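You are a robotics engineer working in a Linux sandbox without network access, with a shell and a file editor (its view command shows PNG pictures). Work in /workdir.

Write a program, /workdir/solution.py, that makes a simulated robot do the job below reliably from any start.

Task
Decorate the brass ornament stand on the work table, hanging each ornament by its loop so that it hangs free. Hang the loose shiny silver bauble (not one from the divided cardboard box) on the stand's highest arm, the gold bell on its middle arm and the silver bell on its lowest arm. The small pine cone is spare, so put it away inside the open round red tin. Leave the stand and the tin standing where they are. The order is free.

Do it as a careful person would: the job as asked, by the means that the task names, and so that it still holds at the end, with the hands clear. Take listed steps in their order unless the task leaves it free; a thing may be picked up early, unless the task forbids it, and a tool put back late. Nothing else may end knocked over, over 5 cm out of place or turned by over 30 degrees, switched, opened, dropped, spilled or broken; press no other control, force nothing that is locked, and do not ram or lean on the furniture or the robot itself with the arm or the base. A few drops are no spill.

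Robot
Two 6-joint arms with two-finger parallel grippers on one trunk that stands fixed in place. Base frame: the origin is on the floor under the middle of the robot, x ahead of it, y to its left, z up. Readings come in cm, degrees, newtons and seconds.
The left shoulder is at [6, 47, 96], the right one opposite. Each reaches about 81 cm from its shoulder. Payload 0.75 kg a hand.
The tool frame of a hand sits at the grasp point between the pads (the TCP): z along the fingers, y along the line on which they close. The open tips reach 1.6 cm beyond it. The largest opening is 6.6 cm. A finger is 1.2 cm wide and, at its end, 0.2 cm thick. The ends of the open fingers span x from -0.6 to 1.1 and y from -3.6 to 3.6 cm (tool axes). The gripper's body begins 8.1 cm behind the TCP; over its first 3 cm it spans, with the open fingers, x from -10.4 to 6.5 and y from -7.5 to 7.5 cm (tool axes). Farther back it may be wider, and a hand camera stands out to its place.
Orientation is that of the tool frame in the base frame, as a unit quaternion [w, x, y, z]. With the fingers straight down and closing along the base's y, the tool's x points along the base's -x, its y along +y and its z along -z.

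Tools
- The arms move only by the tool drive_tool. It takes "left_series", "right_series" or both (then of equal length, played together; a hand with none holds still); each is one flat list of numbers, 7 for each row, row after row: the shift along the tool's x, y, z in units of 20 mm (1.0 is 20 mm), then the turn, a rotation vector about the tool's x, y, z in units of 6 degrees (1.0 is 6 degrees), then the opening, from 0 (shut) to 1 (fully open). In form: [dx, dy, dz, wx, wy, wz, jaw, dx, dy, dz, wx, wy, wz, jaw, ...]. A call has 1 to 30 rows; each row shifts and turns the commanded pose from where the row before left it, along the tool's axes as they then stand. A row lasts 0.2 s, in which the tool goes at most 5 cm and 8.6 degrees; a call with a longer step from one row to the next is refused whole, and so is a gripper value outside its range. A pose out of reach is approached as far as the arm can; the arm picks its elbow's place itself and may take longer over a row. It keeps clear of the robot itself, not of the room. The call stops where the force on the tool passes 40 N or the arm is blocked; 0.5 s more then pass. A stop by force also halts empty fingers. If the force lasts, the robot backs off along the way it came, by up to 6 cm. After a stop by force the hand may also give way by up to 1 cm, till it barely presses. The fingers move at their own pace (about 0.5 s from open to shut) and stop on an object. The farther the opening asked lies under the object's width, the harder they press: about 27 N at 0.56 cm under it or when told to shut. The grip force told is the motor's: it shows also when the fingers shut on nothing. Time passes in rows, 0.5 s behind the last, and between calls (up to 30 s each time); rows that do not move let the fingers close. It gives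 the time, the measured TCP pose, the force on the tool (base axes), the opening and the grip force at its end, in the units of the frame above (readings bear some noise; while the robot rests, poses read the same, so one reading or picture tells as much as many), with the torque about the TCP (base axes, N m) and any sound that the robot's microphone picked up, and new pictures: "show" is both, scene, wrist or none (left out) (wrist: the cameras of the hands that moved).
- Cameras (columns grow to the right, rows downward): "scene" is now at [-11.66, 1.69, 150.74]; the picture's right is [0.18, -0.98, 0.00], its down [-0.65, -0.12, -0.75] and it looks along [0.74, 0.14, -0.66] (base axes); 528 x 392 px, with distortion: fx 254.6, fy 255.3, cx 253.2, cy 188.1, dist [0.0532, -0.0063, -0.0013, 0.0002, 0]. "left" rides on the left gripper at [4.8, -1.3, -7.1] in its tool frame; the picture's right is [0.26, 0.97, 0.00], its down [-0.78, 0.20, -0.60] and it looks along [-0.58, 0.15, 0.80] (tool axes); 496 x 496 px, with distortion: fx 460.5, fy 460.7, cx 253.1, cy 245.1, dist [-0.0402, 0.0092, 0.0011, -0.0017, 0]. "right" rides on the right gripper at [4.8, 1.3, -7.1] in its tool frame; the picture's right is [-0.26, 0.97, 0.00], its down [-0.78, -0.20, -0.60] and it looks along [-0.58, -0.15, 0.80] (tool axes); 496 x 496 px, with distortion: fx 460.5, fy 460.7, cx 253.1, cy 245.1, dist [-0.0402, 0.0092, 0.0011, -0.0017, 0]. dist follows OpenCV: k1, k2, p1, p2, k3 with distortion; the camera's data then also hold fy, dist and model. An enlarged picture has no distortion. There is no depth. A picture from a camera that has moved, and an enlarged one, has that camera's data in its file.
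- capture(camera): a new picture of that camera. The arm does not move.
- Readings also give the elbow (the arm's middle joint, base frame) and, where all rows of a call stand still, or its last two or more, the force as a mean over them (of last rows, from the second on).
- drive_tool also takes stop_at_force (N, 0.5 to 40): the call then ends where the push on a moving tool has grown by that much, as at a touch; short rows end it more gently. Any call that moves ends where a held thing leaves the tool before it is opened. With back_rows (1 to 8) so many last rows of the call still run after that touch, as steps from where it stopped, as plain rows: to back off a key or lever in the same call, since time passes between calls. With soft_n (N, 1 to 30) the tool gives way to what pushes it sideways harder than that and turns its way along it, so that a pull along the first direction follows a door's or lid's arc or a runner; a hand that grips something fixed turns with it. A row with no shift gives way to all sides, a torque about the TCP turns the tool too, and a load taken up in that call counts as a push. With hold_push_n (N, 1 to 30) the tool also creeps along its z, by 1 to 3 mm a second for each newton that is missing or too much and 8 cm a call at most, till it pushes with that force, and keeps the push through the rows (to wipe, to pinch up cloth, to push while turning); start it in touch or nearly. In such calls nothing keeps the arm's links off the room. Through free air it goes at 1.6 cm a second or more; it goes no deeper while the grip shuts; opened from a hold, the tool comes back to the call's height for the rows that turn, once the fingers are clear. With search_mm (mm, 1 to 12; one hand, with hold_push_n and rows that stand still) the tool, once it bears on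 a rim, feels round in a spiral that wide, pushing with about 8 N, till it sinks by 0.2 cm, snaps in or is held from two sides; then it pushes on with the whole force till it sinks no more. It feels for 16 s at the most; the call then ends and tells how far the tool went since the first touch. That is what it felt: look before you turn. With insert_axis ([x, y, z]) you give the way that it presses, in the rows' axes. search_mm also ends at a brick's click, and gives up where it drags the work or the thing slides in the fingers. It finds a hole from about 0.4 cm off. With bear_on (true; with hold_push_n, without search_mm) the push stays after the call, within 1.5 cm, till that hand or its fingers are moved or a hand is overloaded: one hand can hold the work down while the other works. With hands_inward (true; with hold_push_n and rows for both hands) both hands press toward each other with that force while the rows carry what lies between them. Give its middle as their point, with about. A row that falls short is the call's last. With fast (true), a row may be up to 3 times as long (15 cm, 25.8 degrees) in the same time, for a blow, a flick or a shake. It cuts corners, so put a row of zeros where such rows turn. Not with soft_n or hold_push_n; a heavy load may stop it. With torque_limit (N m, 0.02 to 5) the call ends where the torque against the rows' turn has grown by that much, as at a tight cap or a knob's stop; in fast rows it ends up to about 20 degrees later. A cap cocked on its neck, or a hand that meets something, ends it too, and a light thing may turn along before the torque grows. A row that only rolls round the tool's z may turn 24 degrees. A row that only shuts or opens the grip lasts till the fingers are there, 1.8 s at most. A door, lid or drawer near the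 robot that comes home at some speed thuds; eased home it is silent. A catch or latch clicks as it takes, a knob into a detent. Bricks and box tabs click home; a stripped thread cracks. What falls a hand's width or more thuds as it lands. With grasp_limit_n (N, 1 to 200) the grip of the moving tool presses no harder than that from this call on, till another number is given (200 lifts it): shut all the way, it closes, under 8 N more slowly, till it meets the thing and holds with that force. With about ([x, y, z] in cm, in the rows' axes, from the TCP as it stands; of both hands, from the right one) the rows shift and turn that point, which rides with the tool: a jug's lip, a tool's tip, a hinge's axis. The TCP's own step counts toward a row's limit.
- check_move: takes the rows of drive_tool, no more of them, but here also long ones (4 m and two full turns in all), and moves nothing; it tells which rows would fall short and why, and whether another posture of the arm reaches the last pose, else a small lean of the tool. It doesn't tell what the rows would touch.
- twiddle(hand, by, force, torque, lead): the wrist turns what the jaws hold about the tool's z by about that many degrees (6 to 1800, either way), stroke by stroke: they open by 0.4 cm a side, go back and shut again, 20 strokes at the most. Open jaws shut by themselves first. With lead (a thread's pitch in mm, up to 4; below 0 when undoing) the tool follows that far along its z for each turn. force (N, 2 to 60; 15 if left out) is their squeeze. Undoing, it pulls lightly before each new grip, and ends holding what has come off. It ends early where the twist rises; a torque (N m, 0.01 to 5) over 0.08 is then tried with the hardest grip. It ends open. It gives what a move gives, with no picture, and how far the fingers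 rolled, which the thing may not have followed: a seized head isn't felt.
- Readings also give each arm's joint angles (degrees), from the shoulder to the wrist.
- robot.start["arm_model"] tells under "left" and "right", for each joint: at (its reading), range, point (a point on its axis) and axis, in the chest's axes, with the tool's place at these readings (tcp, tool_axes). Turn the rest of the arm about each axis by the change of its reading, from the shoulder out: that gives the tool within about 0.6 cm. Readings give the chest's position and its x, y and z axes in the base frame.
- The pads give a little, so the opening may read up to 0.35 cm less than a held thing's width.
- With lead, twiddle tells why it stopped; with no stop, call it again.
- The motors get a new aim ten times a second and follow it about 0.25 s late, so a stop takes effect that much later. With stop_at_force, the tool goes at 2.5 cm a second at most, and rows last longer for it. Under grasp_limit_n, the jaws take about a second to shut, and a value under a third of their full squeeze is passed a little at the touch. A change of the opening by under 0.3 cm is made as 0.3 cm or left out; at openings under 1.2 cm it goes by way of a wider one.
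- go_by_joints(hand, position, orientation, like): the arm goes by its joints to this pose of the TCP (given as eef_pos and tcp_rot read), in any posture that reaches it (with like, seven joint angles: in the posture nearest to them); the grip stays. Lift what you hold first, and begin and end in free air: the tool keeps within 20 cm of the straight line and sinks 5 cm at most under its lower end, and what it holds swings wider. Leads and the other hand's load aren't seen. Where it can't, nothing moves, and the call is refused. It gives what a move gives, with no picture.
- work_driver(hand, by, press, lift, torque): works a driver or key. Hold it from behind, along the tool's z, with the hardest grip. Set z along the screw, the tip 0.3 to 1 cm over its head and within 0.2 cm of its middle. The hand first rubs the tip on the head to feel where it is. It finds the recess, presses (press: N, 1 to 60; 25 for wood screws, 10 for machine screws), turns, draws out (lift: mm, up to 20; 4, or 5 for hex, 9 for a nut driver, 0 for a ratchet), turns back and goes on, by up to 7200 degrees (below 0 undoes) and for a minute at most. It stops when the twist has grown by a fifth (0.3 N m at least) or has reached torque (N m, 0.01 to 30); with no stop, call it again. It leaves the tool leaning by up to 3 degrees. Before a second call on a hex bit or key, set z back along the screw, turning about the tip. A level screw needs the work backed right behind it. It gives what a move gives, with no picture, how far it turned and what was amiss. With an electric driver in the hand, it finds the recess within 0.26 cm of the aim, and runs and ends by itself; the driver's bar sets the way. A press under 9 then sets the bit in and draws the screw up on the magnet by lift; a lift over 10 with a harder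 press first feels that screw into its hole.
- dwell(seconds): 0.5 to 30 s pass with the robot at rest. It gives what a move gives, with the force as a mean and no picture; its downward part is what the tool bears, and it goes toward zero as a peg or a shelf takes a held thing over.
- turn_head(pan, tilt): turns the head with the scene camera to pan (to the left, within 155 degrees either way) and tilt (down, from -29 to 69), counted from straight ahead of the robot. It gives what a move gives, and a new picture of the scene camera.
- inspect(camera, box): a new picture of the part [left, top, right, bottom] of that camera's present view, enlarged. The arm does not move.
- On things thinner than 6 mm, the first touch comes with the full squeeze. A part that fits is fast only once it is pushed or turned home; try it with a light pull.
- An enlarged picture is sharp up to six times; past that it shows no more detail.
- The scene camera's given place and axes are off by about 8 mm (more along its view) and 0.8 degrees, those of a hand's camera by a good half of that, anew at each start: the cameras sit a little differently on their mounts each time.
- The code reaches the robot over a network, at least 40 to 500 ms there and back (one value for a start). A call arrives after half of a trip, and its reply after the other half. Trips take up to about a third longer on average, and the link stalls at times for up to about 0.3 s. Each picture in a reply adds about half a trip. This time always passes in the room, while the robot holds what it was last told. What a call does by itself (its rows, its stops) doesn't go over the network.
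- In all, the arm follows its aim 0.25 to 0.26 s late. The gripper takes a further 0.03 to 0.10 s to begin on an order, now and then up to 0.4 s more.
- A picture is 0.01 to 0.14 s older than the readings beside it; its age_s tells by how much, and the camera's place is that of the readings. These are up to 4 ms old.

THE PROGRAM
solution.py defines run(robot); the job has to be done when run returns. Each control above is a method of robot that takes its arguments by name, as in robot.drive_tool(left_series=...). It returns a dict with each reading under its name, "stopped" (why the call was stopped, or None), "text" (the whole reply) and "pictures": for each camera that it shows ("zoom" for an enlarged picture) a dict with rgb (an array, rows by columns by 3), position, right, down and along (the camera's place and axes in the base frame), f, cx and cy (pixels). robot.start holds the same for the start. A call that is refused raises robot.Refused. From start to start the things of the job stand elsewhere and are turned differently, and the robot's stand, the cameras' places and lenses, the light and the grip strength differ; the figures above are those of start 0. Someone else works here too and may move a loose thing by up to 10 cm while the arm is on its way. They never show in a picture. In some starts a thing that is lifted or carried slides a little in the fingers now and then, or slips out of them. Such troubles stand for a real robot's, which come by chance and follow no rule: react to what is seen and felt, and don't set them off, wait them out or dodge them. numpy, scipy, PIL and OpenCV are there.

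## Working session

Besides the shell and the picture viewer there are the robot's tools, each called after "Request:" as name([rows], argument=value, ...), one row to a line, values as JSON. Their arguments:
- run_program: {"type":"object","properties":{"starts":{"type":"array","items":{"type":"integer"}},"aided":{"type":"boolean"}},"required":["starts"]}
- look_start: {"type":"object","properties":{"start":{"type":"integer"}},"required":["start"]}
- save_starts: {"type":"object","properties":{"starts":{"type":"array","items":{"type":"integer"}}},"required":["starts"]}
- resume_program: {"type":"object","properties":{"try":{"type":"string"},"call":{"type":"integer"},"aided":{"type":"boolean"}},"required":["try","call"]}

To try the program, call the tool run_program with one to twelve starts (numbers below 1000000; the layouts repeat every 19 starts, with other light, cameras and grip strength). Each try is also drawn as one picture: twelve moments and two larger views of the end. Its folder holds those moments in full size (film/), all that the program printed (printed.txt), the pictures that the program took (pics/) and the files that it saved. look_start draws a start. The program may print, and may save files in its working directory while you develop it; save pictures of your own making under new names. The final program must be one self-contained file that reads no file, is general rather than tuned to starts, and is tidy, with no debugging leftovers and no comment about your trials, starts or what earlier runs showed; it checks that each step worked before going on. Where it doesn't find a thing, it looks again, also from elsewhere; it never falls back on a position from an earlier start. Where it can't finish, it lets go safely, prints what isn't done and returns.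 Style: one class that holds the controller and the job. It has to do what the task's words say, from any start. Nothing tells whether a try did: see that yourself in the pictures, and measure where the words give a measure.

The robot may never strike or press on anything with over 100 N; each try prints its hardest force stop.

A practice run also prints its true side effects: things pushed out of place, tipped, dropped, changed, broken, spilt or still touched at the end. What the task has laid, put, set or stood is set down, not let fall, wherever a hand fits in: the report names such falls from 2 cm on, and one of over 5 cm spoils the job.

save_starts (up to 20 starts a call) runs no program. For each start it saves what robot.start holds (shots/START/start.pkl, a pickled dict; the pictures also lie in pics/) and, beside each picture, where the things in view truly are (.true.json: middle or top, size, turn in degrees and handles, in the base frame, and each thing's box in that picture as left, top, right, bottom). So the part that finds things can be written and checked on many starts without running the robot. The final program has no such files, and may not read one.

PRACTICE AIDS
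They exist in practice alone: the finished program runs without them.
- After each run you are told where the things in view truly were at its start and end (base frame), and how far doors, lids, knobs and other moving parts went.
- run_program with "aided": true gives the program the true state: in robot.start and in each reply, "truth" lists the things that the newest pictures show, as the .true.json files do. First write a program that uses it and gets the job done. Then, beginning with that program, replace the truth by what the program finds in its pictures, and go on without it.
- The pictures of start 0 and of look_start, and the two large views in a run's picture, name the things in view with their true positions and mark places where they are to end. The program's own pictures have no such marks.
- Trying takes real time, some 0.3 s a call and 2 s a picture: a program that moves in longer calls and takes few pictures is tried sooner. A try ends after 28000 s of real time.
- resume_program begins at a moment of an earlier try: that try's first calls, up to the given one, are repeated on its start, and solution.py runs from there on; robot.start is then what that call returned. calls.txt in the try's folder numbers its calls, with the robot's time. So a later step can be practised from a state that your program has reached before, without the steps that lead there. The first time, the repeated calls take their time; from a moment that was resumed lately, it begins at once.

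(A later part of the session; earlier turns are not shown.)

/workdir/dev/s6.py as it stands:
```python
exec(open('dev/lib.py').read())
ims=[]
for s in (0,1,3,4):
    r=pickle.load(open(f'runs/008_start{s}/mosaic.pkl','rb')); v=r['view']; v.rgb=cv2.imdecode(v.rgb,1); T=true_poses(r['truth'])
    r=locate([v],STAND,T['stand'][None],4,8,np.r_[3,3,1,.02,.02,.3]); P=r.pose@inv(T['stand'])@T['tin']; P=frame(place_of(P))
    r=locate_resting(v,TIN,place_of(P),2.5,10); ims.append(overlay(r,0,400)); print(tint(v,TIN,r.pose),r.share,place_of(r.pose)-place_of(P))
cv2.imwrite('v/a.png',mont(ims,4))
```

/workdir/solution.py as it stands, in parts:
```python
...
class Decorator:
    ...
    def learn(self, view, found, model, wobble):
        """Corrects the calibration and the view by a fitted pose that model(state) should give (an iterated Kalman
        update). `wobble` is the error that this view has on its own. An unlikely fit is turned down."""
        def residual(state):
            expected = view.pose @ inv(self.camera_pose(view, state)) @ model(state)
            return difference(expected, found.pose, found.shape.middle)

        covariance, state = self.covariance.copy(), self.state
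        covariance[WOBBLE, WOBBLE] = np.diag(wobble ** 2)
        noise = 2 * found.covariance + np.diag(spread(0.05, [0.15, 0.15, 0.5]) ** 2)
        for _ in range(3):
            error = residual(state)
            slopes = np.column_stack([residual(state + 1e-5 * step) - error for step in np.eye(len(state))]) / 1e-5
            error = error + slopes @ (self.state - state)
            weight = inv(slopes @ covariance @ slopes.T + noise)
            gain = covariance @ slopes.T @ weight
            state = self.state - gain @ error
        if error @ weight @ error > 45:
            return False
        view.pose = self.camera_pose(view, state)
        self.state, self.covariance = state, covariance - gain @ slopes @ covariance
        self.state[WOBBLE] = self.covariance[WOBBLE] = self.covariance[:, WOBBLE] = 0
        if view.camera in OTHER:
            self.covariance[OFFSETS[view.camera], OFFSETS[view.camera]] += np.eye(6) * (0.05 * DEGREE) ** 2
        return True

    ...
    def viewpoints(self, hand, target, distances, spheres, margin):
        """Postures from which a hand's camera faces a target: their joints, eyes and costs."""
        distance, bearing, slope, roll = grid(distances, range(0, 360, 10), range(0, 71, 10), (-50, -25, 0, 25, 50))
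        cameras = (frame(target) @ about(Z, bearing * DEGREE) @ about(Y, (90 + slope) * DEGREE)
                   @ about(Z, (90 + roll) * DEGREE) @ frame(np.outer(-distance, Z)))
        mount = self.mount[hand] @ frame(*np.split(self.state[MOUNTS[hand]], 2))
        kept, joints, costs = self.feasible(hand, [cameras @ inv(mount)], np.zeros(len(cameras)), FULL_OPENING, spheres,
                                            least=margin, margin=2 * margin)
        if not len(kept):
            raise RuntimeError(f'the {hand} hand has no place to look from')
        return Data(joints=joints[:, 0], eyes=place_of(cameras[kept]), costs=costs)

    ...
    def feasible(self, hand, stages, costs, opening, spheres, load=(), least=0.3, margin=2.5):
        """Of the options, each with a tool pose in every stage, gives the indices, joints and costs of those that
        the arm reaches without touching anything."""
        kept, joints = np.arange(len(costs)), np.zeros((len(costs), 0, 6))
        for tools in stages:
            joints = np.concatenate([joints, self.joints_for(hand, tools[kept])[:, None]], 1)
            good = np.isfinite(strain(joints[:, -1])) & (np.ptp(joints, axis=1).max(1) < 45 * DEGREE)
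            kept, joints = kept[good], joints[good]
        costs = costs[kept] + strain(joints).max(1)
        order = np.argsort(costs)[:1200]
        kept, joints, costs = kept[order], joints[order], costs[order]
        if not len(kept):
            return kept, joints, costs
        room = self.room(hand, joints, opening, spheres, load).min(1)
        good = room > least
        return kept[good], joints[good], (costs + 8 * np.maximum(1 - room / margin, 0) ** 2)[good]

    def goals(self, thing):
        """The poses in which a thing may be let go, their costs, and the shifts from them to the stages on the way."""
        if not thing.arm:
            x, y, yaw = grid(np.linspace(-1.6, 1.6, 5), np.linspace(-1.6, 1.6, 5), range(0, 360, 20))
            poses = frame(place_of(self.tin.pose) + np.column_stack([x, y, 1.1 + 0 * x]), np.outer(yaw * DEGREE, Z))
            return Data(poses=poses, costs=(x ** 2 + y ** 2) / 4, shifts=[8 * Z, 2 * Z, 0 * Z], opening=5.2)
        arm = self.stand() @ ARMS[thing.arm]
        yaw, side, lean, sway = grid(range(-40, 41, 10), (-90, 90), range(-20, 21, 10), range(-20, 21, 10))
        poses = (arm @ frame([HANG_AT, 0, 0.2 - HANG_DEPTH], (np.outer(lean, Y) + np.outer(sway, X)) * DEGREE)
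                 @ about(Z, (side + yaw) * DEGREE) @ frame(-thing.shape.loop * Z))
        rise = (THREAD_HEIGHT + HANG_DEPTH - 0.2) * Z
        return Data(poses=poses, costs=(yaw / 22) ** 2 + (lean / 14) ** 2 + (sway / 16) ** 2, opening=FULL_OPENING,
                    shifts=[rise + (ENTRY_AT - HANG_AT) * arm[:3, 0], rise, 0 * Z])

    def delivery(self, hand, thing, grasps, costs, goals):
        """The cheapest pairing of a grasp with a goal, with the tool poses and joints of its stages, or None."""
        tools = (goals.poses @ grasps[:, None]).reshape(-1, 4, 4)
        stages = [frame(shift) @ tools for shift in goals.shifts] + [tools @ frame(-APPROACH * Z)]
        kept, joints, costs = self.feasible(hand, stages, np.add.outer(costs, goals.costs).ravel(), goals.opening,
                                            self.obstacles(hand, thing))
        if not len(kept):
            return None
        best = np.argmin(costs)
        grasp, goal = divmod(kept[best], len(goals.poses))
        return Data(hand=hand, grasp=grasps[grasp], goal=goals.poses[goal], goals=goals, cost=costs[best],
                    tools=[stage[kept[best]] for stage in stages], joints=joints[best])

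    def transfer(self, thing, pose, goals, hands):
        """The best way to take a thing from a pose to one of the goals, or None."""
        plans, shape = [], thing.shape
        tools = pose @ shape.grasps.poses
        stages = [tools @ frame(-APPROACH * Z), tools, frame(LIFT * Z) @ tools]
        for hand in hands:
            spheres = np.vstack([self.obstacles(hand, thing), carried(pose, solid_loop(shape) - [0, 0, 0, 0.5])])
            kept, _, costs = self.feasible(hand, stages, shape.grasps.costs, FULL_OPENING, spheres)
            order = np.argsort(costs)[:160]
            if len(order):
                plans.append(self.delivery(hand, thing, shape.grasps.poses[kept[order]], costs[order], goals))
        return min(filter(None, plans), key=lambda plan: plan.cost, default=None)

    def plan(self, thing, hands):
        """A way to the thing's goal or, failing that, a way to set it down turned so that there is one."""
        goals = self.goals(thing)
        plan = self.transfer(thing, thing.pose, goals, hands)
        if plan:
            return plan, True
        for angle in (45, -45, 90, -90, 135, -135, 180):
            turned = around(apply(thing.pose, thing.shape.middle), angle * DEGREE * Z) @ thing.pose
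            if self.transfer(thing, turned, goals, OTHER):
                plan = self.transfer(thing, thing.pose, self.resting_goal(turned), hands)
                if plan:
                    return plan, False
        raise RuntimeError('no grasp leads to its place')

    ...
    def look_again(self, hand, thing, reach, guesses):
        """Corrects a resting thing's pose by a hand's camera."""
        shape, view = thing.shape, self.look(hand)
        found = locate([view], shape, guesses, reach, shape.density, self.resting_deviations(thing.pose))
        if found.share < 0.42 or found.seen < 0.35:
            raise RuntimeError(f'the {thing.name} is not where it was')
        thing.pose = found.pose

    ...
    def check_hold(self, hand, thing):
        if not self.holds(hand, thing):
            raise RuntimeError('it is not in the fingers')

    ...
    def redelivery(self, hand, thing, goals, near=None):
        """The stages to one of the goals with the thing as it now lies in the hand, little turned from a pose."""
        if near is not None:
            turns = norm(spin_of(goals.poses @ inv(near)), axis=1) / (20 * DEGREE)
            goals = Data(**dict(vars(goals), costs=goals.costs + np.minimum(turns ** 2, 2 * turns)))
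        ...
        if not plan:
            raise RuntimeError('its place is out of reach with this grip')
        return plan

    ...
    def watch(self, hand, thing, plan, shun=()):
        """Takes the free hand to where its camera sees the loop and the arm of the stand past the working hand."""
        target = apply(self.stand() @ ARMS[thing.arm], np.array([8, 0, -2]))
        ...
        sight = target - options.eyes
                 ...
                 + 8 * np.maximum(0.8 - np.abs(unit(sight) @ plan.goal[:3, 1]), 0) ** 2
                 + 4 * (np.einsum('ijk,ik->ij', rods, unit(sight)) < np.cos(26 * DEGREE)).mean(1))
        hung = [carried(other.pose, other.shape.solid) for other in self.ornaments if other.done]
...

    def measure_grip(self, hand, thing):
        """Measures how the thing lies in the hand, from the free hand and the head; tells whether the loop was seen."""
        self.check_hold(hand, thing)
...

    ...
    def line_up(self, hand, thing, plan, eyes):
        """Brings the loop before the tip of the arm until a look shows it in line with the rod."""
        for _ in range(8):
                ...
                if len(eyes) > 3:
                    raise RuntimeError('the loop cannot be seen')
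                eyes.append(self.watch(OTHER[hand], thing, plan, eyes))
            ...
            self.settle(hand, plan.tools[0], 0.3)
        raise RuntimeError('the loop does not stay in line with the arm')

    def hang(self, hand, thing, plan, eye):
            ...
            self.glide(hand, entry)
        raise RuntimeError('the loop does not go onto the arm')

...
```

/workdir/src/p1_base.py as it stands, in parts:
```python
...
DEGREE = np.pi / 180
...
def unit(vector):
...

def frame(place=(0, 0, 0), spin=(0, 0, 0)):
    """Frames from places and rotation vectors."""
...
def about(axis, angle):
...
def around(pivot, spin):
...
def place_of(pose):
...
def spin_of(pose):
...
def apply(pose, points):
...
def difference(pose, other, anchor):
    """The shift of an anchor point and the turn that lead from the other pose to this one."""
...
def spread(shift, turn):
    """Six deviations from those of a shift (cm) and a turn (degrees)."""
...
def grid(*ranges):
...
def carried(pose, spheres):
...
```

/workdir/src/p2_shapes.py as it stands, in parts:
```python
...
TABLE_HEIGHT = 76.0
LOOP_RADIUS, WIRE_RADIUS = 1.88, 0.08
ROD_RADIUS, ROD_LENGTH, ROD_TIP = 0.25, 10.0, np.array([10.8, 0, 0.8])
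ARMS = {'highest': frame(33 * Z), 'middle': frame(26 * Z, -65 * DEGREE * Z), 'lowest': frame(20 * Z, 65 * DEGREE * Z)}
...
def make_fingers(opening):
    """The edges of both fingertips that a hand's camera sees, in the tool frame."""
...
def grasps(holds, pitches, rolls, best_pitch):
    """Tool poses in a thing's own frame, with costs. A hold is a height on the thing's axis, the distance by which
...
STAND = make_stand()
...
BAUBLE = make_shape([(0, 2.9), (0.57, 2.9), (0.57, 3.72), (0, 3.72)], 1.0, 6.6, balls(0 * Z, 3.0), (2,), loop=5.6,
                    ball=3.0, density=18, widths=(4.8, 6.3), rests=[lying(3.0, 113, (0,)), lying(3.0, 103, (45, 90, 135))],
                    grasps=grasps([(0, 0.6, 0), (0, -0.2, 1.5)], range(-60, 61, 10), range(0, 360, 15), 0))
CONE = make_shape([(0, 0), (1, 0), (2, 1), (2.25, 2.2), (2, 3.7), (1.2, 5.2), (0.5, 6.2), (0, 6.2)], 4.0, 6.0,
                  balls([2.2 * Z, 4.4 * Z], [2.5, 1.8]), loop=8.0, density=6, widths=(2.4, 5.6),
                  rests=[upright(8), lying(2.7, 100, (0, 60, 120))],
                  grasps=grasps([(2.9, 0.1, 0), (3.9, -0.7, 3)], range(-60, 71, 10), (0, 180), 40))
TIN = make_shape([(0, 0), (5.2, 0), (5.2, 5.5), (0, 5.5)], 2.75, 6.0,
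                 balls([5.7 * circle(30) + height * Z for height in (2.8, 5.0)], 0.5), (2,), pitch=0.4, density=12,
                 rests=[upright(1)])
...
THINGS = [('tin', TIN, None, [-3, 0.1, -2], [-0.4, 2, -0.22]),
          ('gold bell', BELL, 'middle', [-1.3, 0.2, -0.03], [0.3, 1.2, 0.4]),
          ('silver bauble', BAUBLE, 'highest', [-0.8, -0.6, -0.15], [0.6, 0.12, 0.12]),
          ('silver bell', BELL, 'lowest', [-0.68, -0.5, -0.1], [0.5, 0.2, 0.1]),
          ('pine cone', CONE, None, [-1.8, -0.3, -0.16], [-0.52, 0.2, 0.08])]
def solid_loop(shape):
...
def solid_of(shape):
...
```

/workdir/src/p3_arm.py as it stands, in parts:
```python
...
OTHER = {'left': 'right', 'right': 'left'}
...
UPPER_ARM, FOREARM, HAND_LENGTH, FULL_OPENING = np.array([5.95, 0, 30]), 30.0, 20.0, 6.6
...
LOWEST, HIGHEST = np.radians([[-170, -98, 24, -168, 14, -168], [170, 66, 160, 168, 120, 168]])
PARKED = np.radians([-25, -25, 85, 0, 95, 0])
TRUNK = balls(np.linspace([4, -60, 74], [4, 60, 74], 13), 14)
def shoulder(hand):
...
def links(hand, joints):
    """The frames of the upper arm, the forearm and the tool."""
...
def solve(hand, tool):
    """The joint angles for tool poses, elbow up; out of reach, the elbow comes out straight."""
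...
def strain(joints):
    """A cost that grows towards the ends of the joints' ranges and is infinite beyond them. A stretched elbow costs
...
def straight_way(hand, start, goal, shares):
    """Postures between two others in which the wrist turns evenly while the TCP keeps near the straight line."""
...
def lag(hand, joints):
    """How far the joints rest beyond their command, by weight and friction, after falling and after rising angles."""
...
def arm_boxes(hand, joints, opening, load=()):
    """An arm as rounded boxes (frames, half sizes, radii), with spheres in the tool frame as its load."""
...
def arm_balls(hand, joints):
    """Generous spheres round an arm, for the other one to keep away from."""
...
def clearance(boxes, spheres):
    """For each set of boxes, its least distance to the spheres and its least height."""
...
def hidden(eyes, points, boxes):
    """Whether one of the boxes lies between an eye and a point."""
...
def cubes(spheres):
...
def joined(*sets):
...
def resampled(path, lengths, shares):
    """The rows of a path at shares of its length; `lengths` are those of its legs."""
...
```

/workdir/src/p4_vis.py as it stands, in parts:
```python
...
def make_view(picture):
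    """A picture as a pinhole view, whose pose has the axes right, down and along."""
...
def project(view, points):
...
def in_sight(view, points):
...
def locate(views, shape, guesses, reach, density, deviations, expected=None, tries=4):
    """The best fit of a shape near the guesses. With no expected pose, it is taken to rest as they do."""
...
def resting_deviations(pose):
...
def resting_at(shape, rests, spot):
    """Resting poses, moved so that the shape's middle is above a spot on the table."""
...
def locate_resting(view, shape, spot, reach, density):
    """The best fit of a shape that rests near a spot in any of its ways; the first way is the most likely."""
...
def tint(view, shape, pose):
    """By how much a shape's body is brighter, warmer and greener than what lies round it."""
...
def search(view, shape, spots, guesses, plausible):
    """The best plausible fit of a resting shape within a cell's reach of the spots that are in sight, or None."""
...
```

View /workdir/v/a.png

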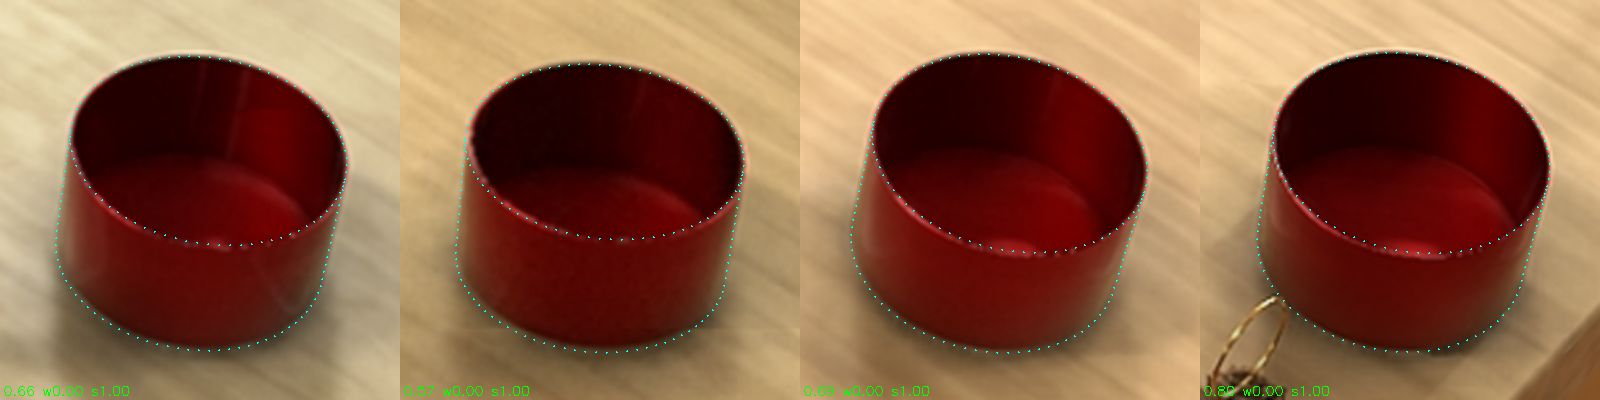

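```bash
cd /workdir && sed -i 's/TIN = make_shape(\[(0, 0), (5.2, 0), (5.2, 5.5), (0, 5.5)\]/TIN = make_shape([(0, 0), (5.05, 0), (5.05, 5.45), (0, 5.45)]/; s/balls(\[5.7 \* circle(30)/balls([5.5 * circle(30)/' src/p2_shapes.py && python3 dev/s6.py
cat > src/p5_job.py <<'E'
# ---------------------------------------------------------------- the job

OFFSETS = {'left': slice(0, 6), 'right': slice(6, 12)}
MOUNTS = {'left': slice(12, 18), 'right': slice(18, 24), 'scene': slice(24, 30)}
STAND_POSE, WOBBLE = slice(30, 34), slice(34, 40)
WORKPLACE = np.array([55.0, 0, 84])
HANG_AT, ENTRY_AT, THREAD_HEIGHT, HANG_DEPTH = 7.3, 13.0, 0.4, LOOP_RADIUS - WIRE_RADIUS - ROD_RADIUS
APPROACH, NEAR, LIFT, GRIP_FORCE = 6.5, 4.5, 7.0, 14
TRAVEL_PACE, CARRY_PACE, FINE_PACE = 4.0, 3.0, 0.8
MOST_TRIES = 7


class Decorator:
    """The controller and the job. A step that fails raises RuntimeError, and the thing is tried afresh."""

    def __init__(self, robot):
        self.robot, self.reading = robot, dict(robot.start)
        self.command, self.held = dict.fromkeys(OTHER), dict.fromkeys(OTHER)
        self.jaw, self.in_step = dict.fromkeys(OTHER, FULL_OPENING), dict.fromkeys(OTHER, False)
        self.rising = {hand: np.zeros(6, int) for hand in OTHER}
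        self.extra_lag = {hand: np.zeros((2, 6)) for hand in OTHER}
        self.mount = {hand: inv(self.read_tool(hand)) @ make_view(robot.start['pictures'][hand]).pose for hand in OTHER}
        self.scene = make_view(robot.start['pictures']['scene'])
        joint_deviations = np.radians([1.2, 1.2, 1.5, 3, 3, 3])
        self.covariance = np.diag(np.r_[joint_deviations, joint_deviations, spread(0.45, 0.5), spread(0.45, 0.5),
                                        spread(1.0, 0.8), 0, 0, 1.0, 0, np.zeros(6)] ** 2)
        self.state = np.zeros(40)
        self.state[STAND_POSE] = 0, 0, TABLE_HEIGHT, 0
        self.stand_found, self.homes = False, []
        self.tin, *self.ornaments = self.things = [
            Data(name=name, shape=shape, arm=arm, tints=tints, pose=None, placed=False, done=False, tries=0)
            for name, shape, arm, *tints in THINGS]

    # ------------------------------------------------------------ readings and the calibrated model

    def call(self, control, **arguments):
        try:
            reply = getattr(self.robot, control)(**arguments)
        except self.robot.Refused as refusal:
            raise RuntimeError(f'{control} was refused: {refusal}') from refusal
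        self.reading.update(reply)
        return reply

    def read_tool(self, hand):
        quaternion = np.roll(self.reading[f'{hand}_tcp_rot'], -1)
        return frame(self.reading[f'{hand}_eef_pos'], Rotation.from_quat(quaternion).as_rotvec())

    def joints(self, hand):
        return solve(hand, self.read_tool(hand))

    def opening(self, hand):
        return self.reading[f'{hand}_gripper_width']

    def true_joints(self, hand, joints=None):
        return (self.joints(hand) if joints is None else joints) + self.state[OFFSETS[hand]]

    def tool(self, hand, joints=None):
        return links(hand, self.true_joints(hand, joints))[2]

    def joints_for(self, hand, tool):
        return solve(hand, tool) - self.state[OFFSETS[hand]]

    def stand(self, state=None):
        x, y, z, yaw = (self.state if state is None else state)[STAND_POSE]
        return frame([x, y, z], yaw * Z)

    def table(self):
        return place_of(self.stand())[2]

    def spot_under(self, shape, pose):
        return np.r_[apply(pose, shape.middle)[:2], self.table()]

    def clutter(self, without=None):
        """Spheres for the stand and for the things that are known to rest or hang somewhere."""
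        things = [thing for thing in self.things if thing.pose is not None and thing is not without]
        return np.vstack([carried(self.stand(), STAND.solid)]
                         + [carried(thing.pose, solid_of(thing.shape)) for thing in things])

    def obstacles(self, hand, without=None):
        return np.vstack([TRUNK, arm_balls(OTHER[hand], self.true_joints(OTHER[hand])), self.clutter(without)])

    def room(self, hand, joints, opening, spheres, load=()):
        """An arm's distance from the spheres and its height above the table, in each posture."""
        flat = self.true_joints(hand, joints).reshape(-1, 6)
        gaps, heights = np.hstack([clearance(arm_boxes(hand, part, opening, load), spheres)
                                   for part in np.array_split(flat, len(flat) // 400 + 1)])
        return gaps.reshape(joints.shape[:-1]), heights.reshape(joints.shape[:-1]) - self.table()

    # ------------------------------------------------------------ moving

    def jump(self, hand, joints):
        """Goes to a posture by an absolute order, after which the commanded pose is known exactly."""
        tool = links(hand, joints)[2]
        self.command[hand] = None
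        reply = self.call('go_by_joints', hand=hand, position=place_of(tool).tolist(),
                          orientation=np.roll(Rotation.from_matrix(tool[:3, :3]).as_quat(), 1).tolist(),
                          like=np.insert(np.degrees(joints), 2, 0).tolist())
        if reply['stopped']:
            raise RuntimeError(f"the {hand} arm stopped: {reply['stopped']}")
        self.command[hand], self.in_step[hand] = joints, True

    def legs(self, hand, path):
        """The lengths of a path's legs in cm, turns counted as the rows' limits weigh them."""
        tools = links(hand, path)[2]
        steps = inv(tools[..., :-1, :, :]) @ tools[..., 1:, :, :]
        turns = np.arccos(np.clip(np.trace(steps, axis1=-2, axis2=-1) / 2 - 1, -1, 1))
        return np.max([norm(place_of(steps), axis=-1), 32 * turns, 25 * np.abs(np.diff(path, axis=-2)).max(-1)], 0)

    def drive(self, hand, commands, **options):
        """Sends commanded postures as rows, with more between those far apart; gives the reason of a stop, if any."""
        path = np.vstack([self.joints(hand) if self.command[hand] is None else self.command[hand], commands])
        counts = (self.legs(hand, path) / 4.4).astype(int) + 1
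        path = np.vstack([path[0]] + [np.linspace(a, b, count + 1)[1:] for a, b, count in zip(path, path[1:], counts)])
        tools = links(hand, path)[2]
        steps = inv(tools[:-1]) @ tools[1:]
        rows = np.column_stack([place_of(steps) / 2, spin_of(steps) / (6 * DEGREE),
                                np.full(len(steps), self.jaw[hand] / FULL_OPENING)])
        for first in range(0, len(rows), 30):
            part = rows[first:first + 30]
            stop = self.call('drive_tool', **{f'{hand}_series': part.ravel().tolist()}, **options)['stopped']
            self.command[hand] = None if stop else path[first + len(part)]
            if stop:
                self.in_step[hand] = False
                return stop
        return None

    def follow(self, hand, path, pace, patience=3):
        """Eases along a path of postures. The command leads each joint by its lag, which is learnt from the result.

        Friction alone can stop a call by force, so the way is taken up again where the hand is clear of everything."""
        path = np.vstack([self.joints(hand), path])
        legs = self.legs(hand, path)
        time = np.linspace(0, 1, int(1.4 * legs.sum() / pace) + 3)
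        aims = resampled(path, legs, time ** 2 * (3 - 2 * time))
        commands = []
        for index, aim in enumerate(aims):
            trend = aims[min(index + 2, len(aims) - 1)] - aims[max(index - 1, 0)]
            self.rising[hand] = np.where(np.abs(trend) > 0.05 * DEGREE, trend > 0, self.rising[hand])
            commands.append(aim - np.choose(self.rising[hand], lag(hand, aim) + self.extra_lag[hand]))
        stop = self.drive(hand, commands + commands[-1:])
        if not stop:
            self.extra_lag[hand][self.rising[hand], range(6)] += 0.6 * (self.joints(hand) - aims[-1])
            self.extra_lag[hand] = np.clip(self.extra_lag[hand], -2.5 * DEGREE, 2.5 * DEGREE)
            return
        gap, height = self.room(hand, self.joints(hand), self.opening(hand), self.obstacles(hand))
        if 'force' not in stop or not patience or gap < 0.5 or height < 0.8:
            raise RuntimeError(f'the {hand} arm stopped: {stop}')
        self.follow(hand, aims[np.argmin(norm(aims - self.joints(hand), axis=1)):], 0.7 * pace, patience - 1)

    def settle(self, hand, tool, tolerance):
        for _ in range(3):
            if norm(place_of(self.tool(hand)) - place_of(tool)) < tolerance:
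                return
            self.follow(hand, self.joints_for(hand, tool), FINE_PACE)

    def glide(self, hand, tool, pace=FINE_PACE):
        """Moves the tool along a straight line."""
        start = self.tool(hand)
        steps = np.outer(np.linspace(0, 1, 13)[1:], difference(tool, start, 0 * Z))
        path = self.joints_for(hand, frame(place_of(start) + steps[:, :3], steps[:, 3:]) @ frame(spin=spin_of(start)))
        if np.any((path < LOWEST - 6 * DEGREE) | (path > HIGHEST + 4 * DEGREE)):
            raise RuntimeError(f'the {hand} arm cannot reach that far')
        self.follow(hand, path, pace)

    def travel(self, hand, goal, margin=3.5):
        """Moves to a posture along a curve that is bent at random until it keeps clear of everything.

        A load goes as straight as it can, so that it stays above the table."""
        start, spheres, thing = self.joints(hand), self.obstacles(hand), self.held[hand]
        load = carried(thing.grip, solid_of(thing.shape)) if thing else ()
        time = np.linspace(0, 1, 44)[:, None]
        direct = straight_way(hand, start, goal, time) if thing else start + time * (goal - start)
        line = place_of(links(hand, direct)[2])
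        limits = np.min([EASY, start, goal], 0), np.max([HIGHEST, start, goal], 0)
        weights = np.hstack([3 * time * (1 - time) ** 2, 3 * time ** 2 * (1 - time)])
        random, best = np.random.default_rng(0), Data(bends=np.zeros((2, 6)), cost=np.inf)
        for turn, (scatter, count) in enumerate([(0, 1)] + [(0.5, 30), (0.25, 30), (0.12, 30)] * 5):
            bends = best.bends + scatter * random.normal(size=(count, 2, 6))
            paths = np.clip(direct + weights @ bends, *limits)
            room = np.minimum(*self.room(hand, paths, self.opening(hand), spheres, load))
            run = np.insert(np.cumsum(self.legs(hand, paths), 1), 0, 0, 1)
            need = np.minimum(np.minimum(room[:, :1] + 0.2 * run, room[:, -1:] + 0.2 * (run[:, -1:] - run)), margin)
            lack = ((need - room) / np.maximum(need, 1)).max(1)
            astray = norm(place_of(links(hand, paths)[2]) - line, axis=-1).mean(1) if thing else 0
            costs = 10 * np.maximum(lack - 0.1, 0) + run[:, -1] / 40 + astray / 8
            pick = np.argmin(costs)
            if costs[pick] < best.cost:
                best = Data(bends=bends[pick], cost=costs[pick], path=paths[pick], lack=lack[pick])
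            if best.lack < 0.15 and turn % 3 == 0:
                break
        if best.lack > 0.5:
            raise RuntimeError(f'the {hand} arm has no free way')
        self.follow(hand, best.path[1:], CARRY_PACE if thing else TRAVEL_PACE)

    def park(self, hand):
        if np.abs(self.joints(hand) - PARKED).max() > 5 * DEGREE:
            self.travel(hand, PARKED)
        if not self.in_step[hand]:
            self.jump(hand, PARKED)

    def set_jaw(self, hand, opening):
        self.jaw[hand] = min(opening, FULL_OPENING)
        resting = self.joints(hand) if self.command[hand] is None else self.command[hand]
        stop = self.drive(hand, [resting] * 6, grasp_limit_n=GRIP_FORCE)
        if stop:
            raise RuntimeError(f'the {hand} hand stopped: {stop}')

    # ------------------------------------------------------------ looking and calibrating

    def camera_pose(self, view, state):
        pose = view.mount @ frame(*np.split(state[MOUNTS[view.camera]], 2)) @ frame(*np.split(state[WOBBLE], 2))
        if view.camera == 'scene':
            return pose
        return links(view.camera, view.joints + state[OFFSETS[view.camera]])[2] @ pose

    def calibrated(self, view, camera):
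        view.camera, view.mount = camera, self.mount.get(camera, view.pose)
        view.joints = self.joints(camera) if camera in OTHER else None
        view.pose = self.camera_pose(view, self.state)
        view.boxes = joined(*(arm_boxes(hand, self.true_joints(hand), self.opening(hand)) for hand in OTHER))
        return view

    def look(self, hand):
        return self.calibrated(make_view(self.call('capture', camera=hand)['pictures'][hand]), hand)

    def zoom(self, middle, width, tiles=1):
        """An enlarged view from the head, `width` cm wide at a place, put together of tiles by tiles pictures."""
        size = np.array(self.scene.rgb.shape[1::-1])
        scale = np.clip(size[0] * tiles * norm(middle - place_of(self.scene.pose)) / (width * self.scene.f), tiles, 6)
        corner = np.clip(project(self.scene, middle) - size * tiles / scale / 2, 0, size * (1 - tiles / scale))
        whole = Data(rgb=np.zeros((size[1] * tiles, size[0] * tiles, 3), np.uint8), pose=self.scene.pose,
                     f=self.scene.f * scale, centre=(self.scene.centre - corner) * scale)
        for place in grid(range(tiles), range(tiles)).T:
            box = np.r_[corner + place * size / scale - 2, corner + (place + 1) * size / scale + 2]
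            box = np.clip(box, 0, np.tile(size, 2)).round().astype(int).tolist()
            tile = make_view(self.call('inspect', camera='scene', box=box)['pictures']['zoom'])
            ratio = whole.f / tile.f
            warp = np.column_stack([ratio * np.eye(2), whole.centre - ratio * tile.centre])
            cv2.warpAffine(tile.rgb, warp, whole.rgb.shape[1::-1], whole.rgb, cv2.INTER_CUBIC, cv2.BORDER_TRANSPARENT)
        return self.calibrated(whole, 'scene')

    def learn(self, view, found, model, wobble):
        """Corrects the calibration and the view by a fitted pose that model(state) should give (an iterated Kalman
        update). `wobble` is the error that this view has on its own. An unlikely fit is turned down."""
        def residual(state):
            expected = view.pose @ inv(self.camera_pose(view, state)) @ model(state)
            return difference(expected, found.pose, found.shape.middle)

        covariance, state = self.covariance.copy(), self.state
        covariance[WOBBLE, WOBBLE] = np.diag(wobble ** 2)
        noise = 2 * found.covariance + np.diag(spread(0.05, [0.15, 0.15, 0.5]) ** 2)
        for _ in range(3):
            error = residual(state)
            slopes = np.column_stack([residual(state + 1e-5 * step) - error for step in np.eye(len(state))]) / 1e-5
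            error = error + slopes @ (self.state - state)
            weight = inv(slopes @ covariance @ slopes.T + noise)
            gain = covariance @ slopes.T @ weight
            state = self.state - gain @ error
        if error @ weight @ error > 45:
            return False
        view.pose = self.camera_pose(view, state)
        self.state, self.covariance = state, covariance - gain @ slopes @ covariance
        self.state[WOBBLE] = self.covariance[WOBBLE] = self.covariance[:, WOBBLE] = 0
        if view.camera in OTHER:
            self.covariance[OFFSETS[view.camera], OFFSETS[view.camera]] += np.eye(6) * (0.05 * DEGREE) ** 2
        return True

    def learn_from_fingers(self, hand, view):
        tool, bare = self.tool(hand), Data(**dict(vars(view), boxes=None))
        guesses = frame(np.outer(np.arange(-1.5, 1.6, 0.25), view.pose[:3, 2])) @ tool
        found = locate([bare], make_fingers(self.opening(hand)), guesses, 1.6, 30, spread(0.8, 1.5), tool)
        return found.share > 0.65 and self.learn(
            bare, found, lambda state: links(hand, view.joints + state[OFFSETS[hand]])[2], spread(0.03, 0.1))

    def learn_from_stand(self, view, roughly=False):
        """Finds the stand in a view, which may be several degrees off while an arm is known but roughly."""
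        stand, along = self.stand(), view.pose[:3, 2]
        roll, depth = grid(range(-10, 11, 2), (-1.5, 0, 1.5)) if roughly else grid((-1, 0, 1), (0,))
        guesses = frame(np.outer(depth, along)) @ around(place_of(view.pose), np.outer(roll * DEGREE, along)) @ stand
        reach, deviations = (8, spread(4, 6)) if roughly else (1.5, spread(1.5, 4))
        found = locate([view], STAND, guesses, reach, STAND.density, deviations, stand)
        wobble = spread(0.15, 0.25) if view.camera in OTHER else spread(0.1, 0.1)
        return found.share > 0.5 and found.seen > 0.15 and self.learn(view, found, self.stand, wobble)

    def viewpoints(self, hand, target, distances, slopes, spheres, margin):
        """Postures from which a hand's camera faces a target: their joints, eyes and costs."""
        distance, bearing, slope, roll = grid(distances, range(0, 360, 10), slopes, (-50, -25, 0, 25, 50))
        cameras = (frame(target) @ about(Z, bearing * DEGREE) @ about(Y, (90 + slope) * DEGREE)
                   @ about(Z, (90 + roll) * DEGREE) @ frame(np.outer(-distance, Z)))
        mount = self.mount[hand] @ frame(*np.split(self.state[MOUNTS[hand]], 2))
        kept, joints, costs = self.feasible(hand, [cameras @ inv(mount)], np.zeros(len(cameras)), FULL_OPENING, spheres,
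                                            least=margin, margin=2 * margin)
        if not len(kept):
            raise RuntimeError(f'the {hand} hand has no place to look from')
        return Data(joints=joints[:, 0], eyes=place_of(cameras[kept]), costs=costs)

    def peer(self, hand, target, distances, slopes, near, margin):
        """Looks at a target with a hand's camera, from a posture near the given one."""
        options = self.viewpoints(hand, target, distances, slopes, self.obstacles(hand), margin)
        self.travel(hand, options.joints[np.argmin(options.costs + 3 * norm(options.joints - near, axis=1))])
        return self.look(hand)

    def calibrate(self, hand):
        """Looks at the stand from unlike postures until three views have been of use."""
        visited, useful = [], 0
        for _ in range(8):
            options = self.viewpoints(hand, apply(self.stand(), 19 * Z), (38, 44), range(0, 71, 10),
                                      self.obstacles(hand), 5)
            costs = options.costs + 0.3 * norm(options.joints - self.joints(hand), axis=1)
            for joints in visited:
                costs = costs + 5 * np.exp(-((options.joints - joints) ** 2).sum(1) / 1.5)
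            visited.append(options.joints[np.argmin(costs)])
            self.travel(hand, visited[-1], margin=8)
            view = self.look(hand)
            self.learn_from_fingers(hand, view)
            if self.learn_from_stand(self.calibrated(view, hand), roughly=True):
                useful += 1
            else:
                self.track_stand(self.zoom(WORKPLACE, 100, 2))
            if useful == 3:
                return self.park(hand)
        raise RuntimeError(f'the {hand} hand does not see the stand')

E
cat > src/p6_find.py <<'E'
    # ------------------------------------------------------------ finding things

    def cells(self):
        """Spots at the table's height that cover what the arms can reach."""
        x, y = grid(range(24, 90, CELL), range(-48, 49, CELL))
        spots = np.column_stack([x, y, self.table() + 0 * x])
        return spots[np.min([norm(spots - shoulder(hand), axis=1) for hand in OTHER], 0) < 84]

    def track_stand(self, view):
        """Makes sure of the stand in a view from the head, and searches for it if it is not where it was."""
        if self.stand_found and self.learn_from_stand(view):
            return True
        found = search(view, STAND, self.cells(), STAND.rests[0][::15], lambda pose: True)
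        if not found:
            return False
        for _ in range(2):
            found = locate([view], STAND, found.pose @ STAND.rests[0], 0.8, STAND.density, spread(2, [1.5, 1.5, 20]))
        if found.share < 0.55:
            return False
        before = self.stand()
        self.state[STAND_POSE] = *place_of(found.pose)[:2], self.table(), np.arctan2(found.pose[1, 0], found.pose[0, 0])
        self.covariance[STAND_POSE, STAND_POSE] += np.diag([25, 25, 0, 0.1])
        self.learn(view, found, self.stand, spread(0.1, 0.1))
        self.stand_found = True
        for thing in self.ornaments:
            if thing.arm and thing.placed and thing.pose is not None:
                thing.pose = self.stand() @ inv(before) @ thing.pose
        return True

    def find_stand(self):
        """Turns the head until it sees the stand, and gives that view."""
        for pan, tilt in (0, 45), (0, 38), (20, 45), (-20, 45):
            self.scene = make_view(self.call('turn_head', pan=pan, tilt=tilt)['pictures']['scene'])
            view = self.zoom(apply(about(Z, pan * DEGREE), WORKPLACE), 100, 2)
            if self.track_stand(view):
                return view
        raise RuntimeError('the stand is not found')

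    def crossing(self, thing, pose):
        """Where along its arm the rod's line passes the plane of the loop, and how far from the loop's middle."""
        loop = inv(self.stand() @ ARMS[thing.arm]) @ pose @ frame(thing.shape.loop * Z)
        along = place_of(loop) @ loop[:3, 1] / (loop[0, 1] + 1e-9)
        return along, norm(along * X - place_of(loop))

    def find_hanging(self, view, thing):
        """The fit of an ornament that hangs free from its arm, or None."""
        along, yaw = grid((4, 5.5, 7, 8.5), range(40, 141, 20))
        guesses = (self.stand() @ ARMS[thing.arm] @ frame(np.outer(along, X) - HANG_DEPTH * Z) @ about(Z, yaw * DEGREE)
                   @ frame(-thing.shape.loop * Z))
        found = locate([view], thing.shape, guesses, 0.8, 12, spread([1, 1, 0.3], [5, 5, 25]))
        along, off = self.crossing(thing, found.pose)
        hangs = 3.5 < along < ROD_TIP[0] and off < LOOP_RADIUS + 0.3 and found.pose[2, 2] > 0.95
        return found if hangs and found.share > 0.5 and found.seen > 0.6 else None

    def find_resting(self, view, thing):
        """The fit of a thing on the table, sought first where it was, or None."""
        shape = thing.shape
        taken = [apply(other.pose, other.shape.middle) for other in self.ornaments
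                 if other is not thing and other.pose is not None and thing.arm]

        def plausible(pose):
            free = all(norm(apply(pose, shape.middle) - middle) > 3 for middle in taken)
            colour = tint(view, shape, pose)
            return free and np.all((thing.tints[0] < colour) & (colour < thing.tints[1]))

        stages = [(self.cells(), shape.rests[0])] + [(self.cells(), rests[:48:3]) for rests in shape.rests[1:]]
        if thing.pose is not None:
            stages.insert(0, (self.spot_under(shape, thing.pose)[None], np.vstack(shape.rests)))
        return next(filter(None, (search(view, shape, *stage, plausible) for stage in stages)), None)

    def examine(self, view, things):
        """Notes where the things are in a view and whether they are in place; gives those that it does not show."""
        missing = []
        for thing in things:
            found = self.find_hanging(view, thing) if thing.arm and thing.placed else None
            thing.done = bool(found)
            found = found or self.find_resting(view, thing)
            if not found:
                missing.append(thing)
                continue
            thing.pose = found.pose
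            if thing.shape is CONE and self.tin.pose is not None:
                thing.done = norm(self.spot_under(CONE, thing.pose) - self.spot_under(TIN, self.tin.pose)) < 4.5
            thing.placed = thing.done
        return missing

    def survey(self, things):
        """Looks for things from the head and then, for those that are still missing, from the hands."""
        view = self.zoom(WORKPLACE, 100, 2)
        self.track_stand(view)
        missing = self.examine(view, things)
        for hand, target, slopes in [('left', [0, 10, 14], (20, 30, 40)), ('right', [0, -12, 5], (40, 50, 60)),
                                     ('left', [14, 14, 5], (40, 50, 60)), ('right', [14, -10, 5], (40, 50, 60))]:
            if missing:
                view = self.peer(hand, place_of(self.stand()) + target, (34, 40), slopes, PARKED, 4)
                self.learn_from_stand(view)
                missing = self.examine(view, missing)
                self.park(hand)
        for thing in missing:
            thing.tries += MOST_TRIES // 2 + 1
            if not thing.placed:
                thing.pose = None

E
cat > src/p7_job.py <<'E'
    # ------------------------------------------------------------ planning

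    def feasible(self, hand, stages, costs, opening, spheres, least=0.3, margin=2.5):
        """Of the options, each with a tool pose in every stage, gives the indices, joints and costs of those that
        the arm reaches without touching anything."""
        kept, joints = np.arange(len(costs)), np.zeros((len(costs), 0, 6))
        for tools in stages:
            joints = np.concatenate([joints, self.joints_for(hand, tools[kept])[:, None]], 1)
            good = np.isfinite(strain(joints[:, -1])) & (np.ptp(joints, axis=1).max(1) < 45 * DEGREE)
            kept, joints = kept[good], joints[good]
        costs = costs[kept] + strain(joints).max(1)
        order = np.argsort(costs)[:2000]
        kept, joints, costs = kept[order], joints[order], costs[order]
        if not len(kept):
            return kept, joints, costs
        gap, height = (room.min(1) for room in self.room(hand, joints, opening, spheres))
        good = (gap > least) & (height > least + 0.2)
        costs = costs + 8 * np.maximum(1 - np.minimum(gap, 1.8 * height) / margin, 0) ** 2
        return kept[good], joints[good], costs[good]

    def goals(self, thing):
        """The poses in which a thing may be let go, their costs, and the shifts from them to the stages on the way."""
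        if not thing.arm:
            if self.tin.pose is None:
                raise RuntimeError('the tin is not found')
            x, y, yaw = grid(np.linspace(-1.2, 1.2, 5), np.linspace(-1.2, 1.2, 5), range(0, 360, 20))
            poses = frame(place_of(self.tin.pose) + np.column_stack([x, y, 1.0 + 0 * x]), np.outer(yaw * DEGREE, Z))
            return Data(poses=poses, costs=(x ** 2 + y ** 2) / 4, shifts=[8 * Z, 6 * Z, 0 * Z], opening=5.4)
        arm = self.stand() @ ARMS[thing.arm]
        yaw, side, lean, sway = grid(range(-40, 41, 10), (-90, 90), range(-20, 21, 10), range(-20, 21, 10))
        poses = (arm @ frame([HANG_AT, 0, 0.2 - HANG_DEPTH], (np.outer(lean, Y) + np.outer(sway, X)) * DEGREE)
                 @ about(Z, (side + yaw) * DEGREE) @ frame(-thing.shape.loop * Z))
        rise = (THREAD_HEIGHT + HANG_DEPTH - 0.2) * Z
        return Data(poses=poses, costs=(yaw / 22) ** 2 + (lean / 14) ** 2 + (sway / 16) ** 2, opening=FULL_OPENING,
                    shifts=[rise + (ENTRY_AT - HANG_AT) * arm[:3, 0], rise, 0 * Z])

    def resting_goals(self, poses, costs=0):
        poses = frame(0.3 * Z) @ poses
        return Data(poses=np.vstack([poses, poses @ about(Z, np.pi)]), costs=np.tile(costs + np.zeros(len(poses)), 2),
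                    shifts=[LIFT * Z, 0 * Z], opening=FULL_OPENING)

    def free_spots(self, thing, pose):
        """Spots where a thing can be set down, nearest to a pose first. They lie between spots that bore something."""
        here = self.spot_under(thing.shape, pose)
        known = np.array([here, place_of(self.stand())] + self.homes)
        spots = np.unique((known[:, None] + known).reshape(-1, 3) / 2, axis=0) * [1, 1, 0] + self.table() * Z
        spheres = self.clutter(thing)
        spheres = spheres[spheres[:, 2] < self.table() + 11]
        gaps = (norm(spots[:, None, :2] - spheres[:, :2], axis=-1) - spheres[:, 3]).min(1)
        spots = spots[gaps > min(3.3 if thing.shape is not BAUBLE else 5, np.max(gaps) - 0.01)]
        return spots[np.argsort(norm(spots - here, axis=1))]

    def delivery(self, hand, thing, grasps, costs, starts, goals):
        """The cheapest pairing of a grasp with a goal, with the tool poses and joints of its stages, or None.

        `starts` are the postures from which the grasps set out."""
        tools = (goals.poses @ grasps[:, None]).reshape(-1, 4, 4)
        stages = [frame(shift) @ tools for shift in goals.shifts] + [tools @ frame(-APPROACH * Z)]
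        swing = np.abs(self.joints_for(hand, stages[0]) - np.repeat(starts, len(goals.poses), 0)).max(1)
        kept, joints, costs = self.feasible(hand, stages, np.add.outer(costs, goals.costs).ravel() + 0.6 * swing,
                                            goals.opening, self.obstacles(hand, thing))
        if not len(kept):
            return None
        best = np.argmin(costs)
        grasp, goal = divmod(kept[best], len(goals.poses))
        return Data(hand=hand, grasp=grasps[grasp], goal=goals.poses[goal], goals=goals, cost=costs[best],
                    tools=[stage[kept[best]] for stage in stages], joints=joints[best])

    def transfer(self, thing, pose, goals, hands):
        """The best way to take a thing from a pose to one of the goals, or None."""
        plans, shape = [], thing.shape
        tools = pose @ shape.grasps.poses
        stages = [tools @ frame(-APPROACH * Z), tools, frame(LIFT * Z) @ tools]
        for hand in hands:
            spheres = np.vstack([self.obstacles(hand, thing), carried(pose, solid_loop(shape) - [0, 0, 0, 0.5])])
            kept, joints, costs = self.feasible(hand, stages, shape.grasps.costs, FULL_OPENING, spheres)
            order = np.argsort(costs)[:200]
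            if len(order):
                plans.append(self.delivery(hand, thing, shape.grasps.poses[kept[order]], costs[order],
                                           joints[order, -1], goals))
        return min(filter(None, plans), key=lambda plan: plan.cost, default=None)

    def plan(self, thing, hands):
        """A way to the thing's goal (and True) or else a way to set it down so that there is one (and False)."""
        goals, shape = self.goals(thing), thing.shape
        plan = self.transfer(thing, thing.pose, goals, hands)
        if plan:
            return plan, True
        for spot in self.free_spots(thing, thing.pose)[:5]:
            poses = resting_at(shape, shape.rests[0][::2], spot)
            onward = [self.transfer(thing, pose, goals, OTHER) for pose in poses]
            good = [index for index, way in enumerate(onward) if way]
            if good:
                costs = np.array([onward[index].cost for index in good])
                plan = self.transfer(thing, thing.pose, self.resting_goals(poses[good], costs), hands)
            if plan:
                return plan, False
        raise RuntimeError('no grasp leads to its place')

    def redelivery(self, hand, thing, goals, near=None):
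        """The stages to one of the goals with the thing as it now lies in the hand, little turned from a pose."""
        if near is not None:
            turns = norm(spin_of(goals.poses @ inv(near)), axis=1) / (20 * DEGREE)
            goals = Data(**dict(vars(goals), costs=goals.costs + np.minimum(turns ** 2, 2 * turns)))
        plan = self.delivery(hand, thing, inv(thing.grip)[None], np.zeros(1), self.joints(hand)[None], goals)
        if not plan:
            raise RuntimeError('its place is out of reach with this grip')
        return plan

    # ------------------------------------------------------------ picking up and letting go

    def accept(self, thing, found):
        """Takes a close look's fit as a resting thing's pose, and tells how far that is from the last one."""
        if found.share < 0.42 or found.seen < 0.3:
            raise RuntimeError(f'the {thing.name} is not where it was')
        before, thing.pose = thing.pose, found.pose
        return difference(thing.pose, before, thing.shape.middle)[:3]

    def go_and_see(self, hand, thing, near):
        shape = thing.shape
        view = self.peer(hand, apply(thing.pose, shape.middle), (19, 24), range(30, 71, 10), near, 2.5)
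        self.accept(thing, locate_resting(view, shape, self.spot_under(shape, thing.pose), 3, shape.density))

    def check_hold(self, hand, thing):
        if not thing.shape.widths[0] < self.opening(hand) < thing.shape.widths[1]:
            raise RuntimeError('it is not in the fingers')

    def pick_up(self, hand, thing, grasp):
        """Closes in on a thing until two looks agree on where it lies, takes it and lifts it."""
        shape, tool = thing.shape, thing.pose @ grasp
        self.travel(hand, self.joints_for(hand, tool @ frame(-APPROACH * Z)))
        for look in range(4):
            before = thing.pose
            moved = self.accept(thing, locate([self.look(hand)], shape, before[None], 1.5, shape.density,
                                              resting_deviations(before)))
            tool = frame(difference(thing.pose, before, place_of(grasp))[:3]) @ tool
            if look and norm(moved) < 0.5:
                break
            if look == 3 or norm(moved) > 1.5:
                raise RuntimeError(f'the {thing.name} has moved')
            self.glide(hand, tool @ frame(-NEAR * Z))
            self.settle(hand, tool @ frame(-NEAR * Z), 0.2)
        self.glide(hand, tool)
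        self.settle(hand, tool, 0.25)
        self.set_jaw(hand, 0)
        grip = inv(self.tool(hand)) @ thing.pose
        thing.grip = frame(-apply(grip, place_of(grasp))[1] * Y) @ grip
        self.held[hand], thing.rest, thing.pose = thing, thing.pose, None
        self.check_hold(hand, thing)
        self.glide(hand, frame(LIFT * Z) @ tool, 1.5)
        self.check_hold(hand, thing)

    def let_go(self, hand, thing, opening):
        tool = self.tool(hand)
        self.set_jaw(hand, opening)
        self.held[hand], thing.pose = None, tool @ thing.grip
        self.glide(hand, tool @ frame(-APPROACH * Z))

    def set_down(self, hand, thing, plan):
        """Lowers a thing from above its goal and lets it go."""
        self.settle(hand, plan.tools[-3], 0.3)
        self.glide(hand, plan.tools[-2])
        self.settle(hand, plan.tools[-2], 0.25)
        self.let_go(hand, thing, self.opening(hand) + 1.4 if plan.goals.opening < FULL_OPENING else FULL_OPENING)

    def put_back(self, hand, thing):
        shape, spots = thing.shape, self.free_spots(thing, thing.rest)
        as_it_was = about(Z, np.arange(0, 360, 30) * DEGREE) @ frame(-self.table() * Z) @ thing.rest
        rests = np.vstack([shape.rests[0], as_it_was])
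        poses = np.vstack([resting_at(shape, rests, spot) for spot in spots])
        costs = norm(place_of(poses) - place_of(thing.rest), axis=1) / 5 + (poses[:, 2, 2] < 0.9)
        plan = self.redelivery(hand, thing, self.resting_goals(poses, costs))
        self.travel(hand, plan.joints[0])
        self.set_down(hand, thing, plan)

    # ------------------------------------------------------------ hanging and stowing

    def watch(self, hand, thing, plan, shun=()):
        """Takes the free hand to where its camera sees the loop and the arm of the stand past the working hand."""
        target = apply(self.stand() @ ARMS[thing.arm], np.array([8, 0, -2]))
        postures = self.true_joints(plan.hand, plan.joints)
        spheres = np.vstack([self.obstacles(hand)] + [arm_balls(plan.hand, joints) for joints in postures[::3]])
        options = self.viewpoints(hand, target, (27, 32, 38), range(0, 71, 10), spheres, 2.5)
        sight = target - options.eyes
        rods = unit(apply(self.stand(), STAND.wires[0][::3]) - options.eyes[:, None])
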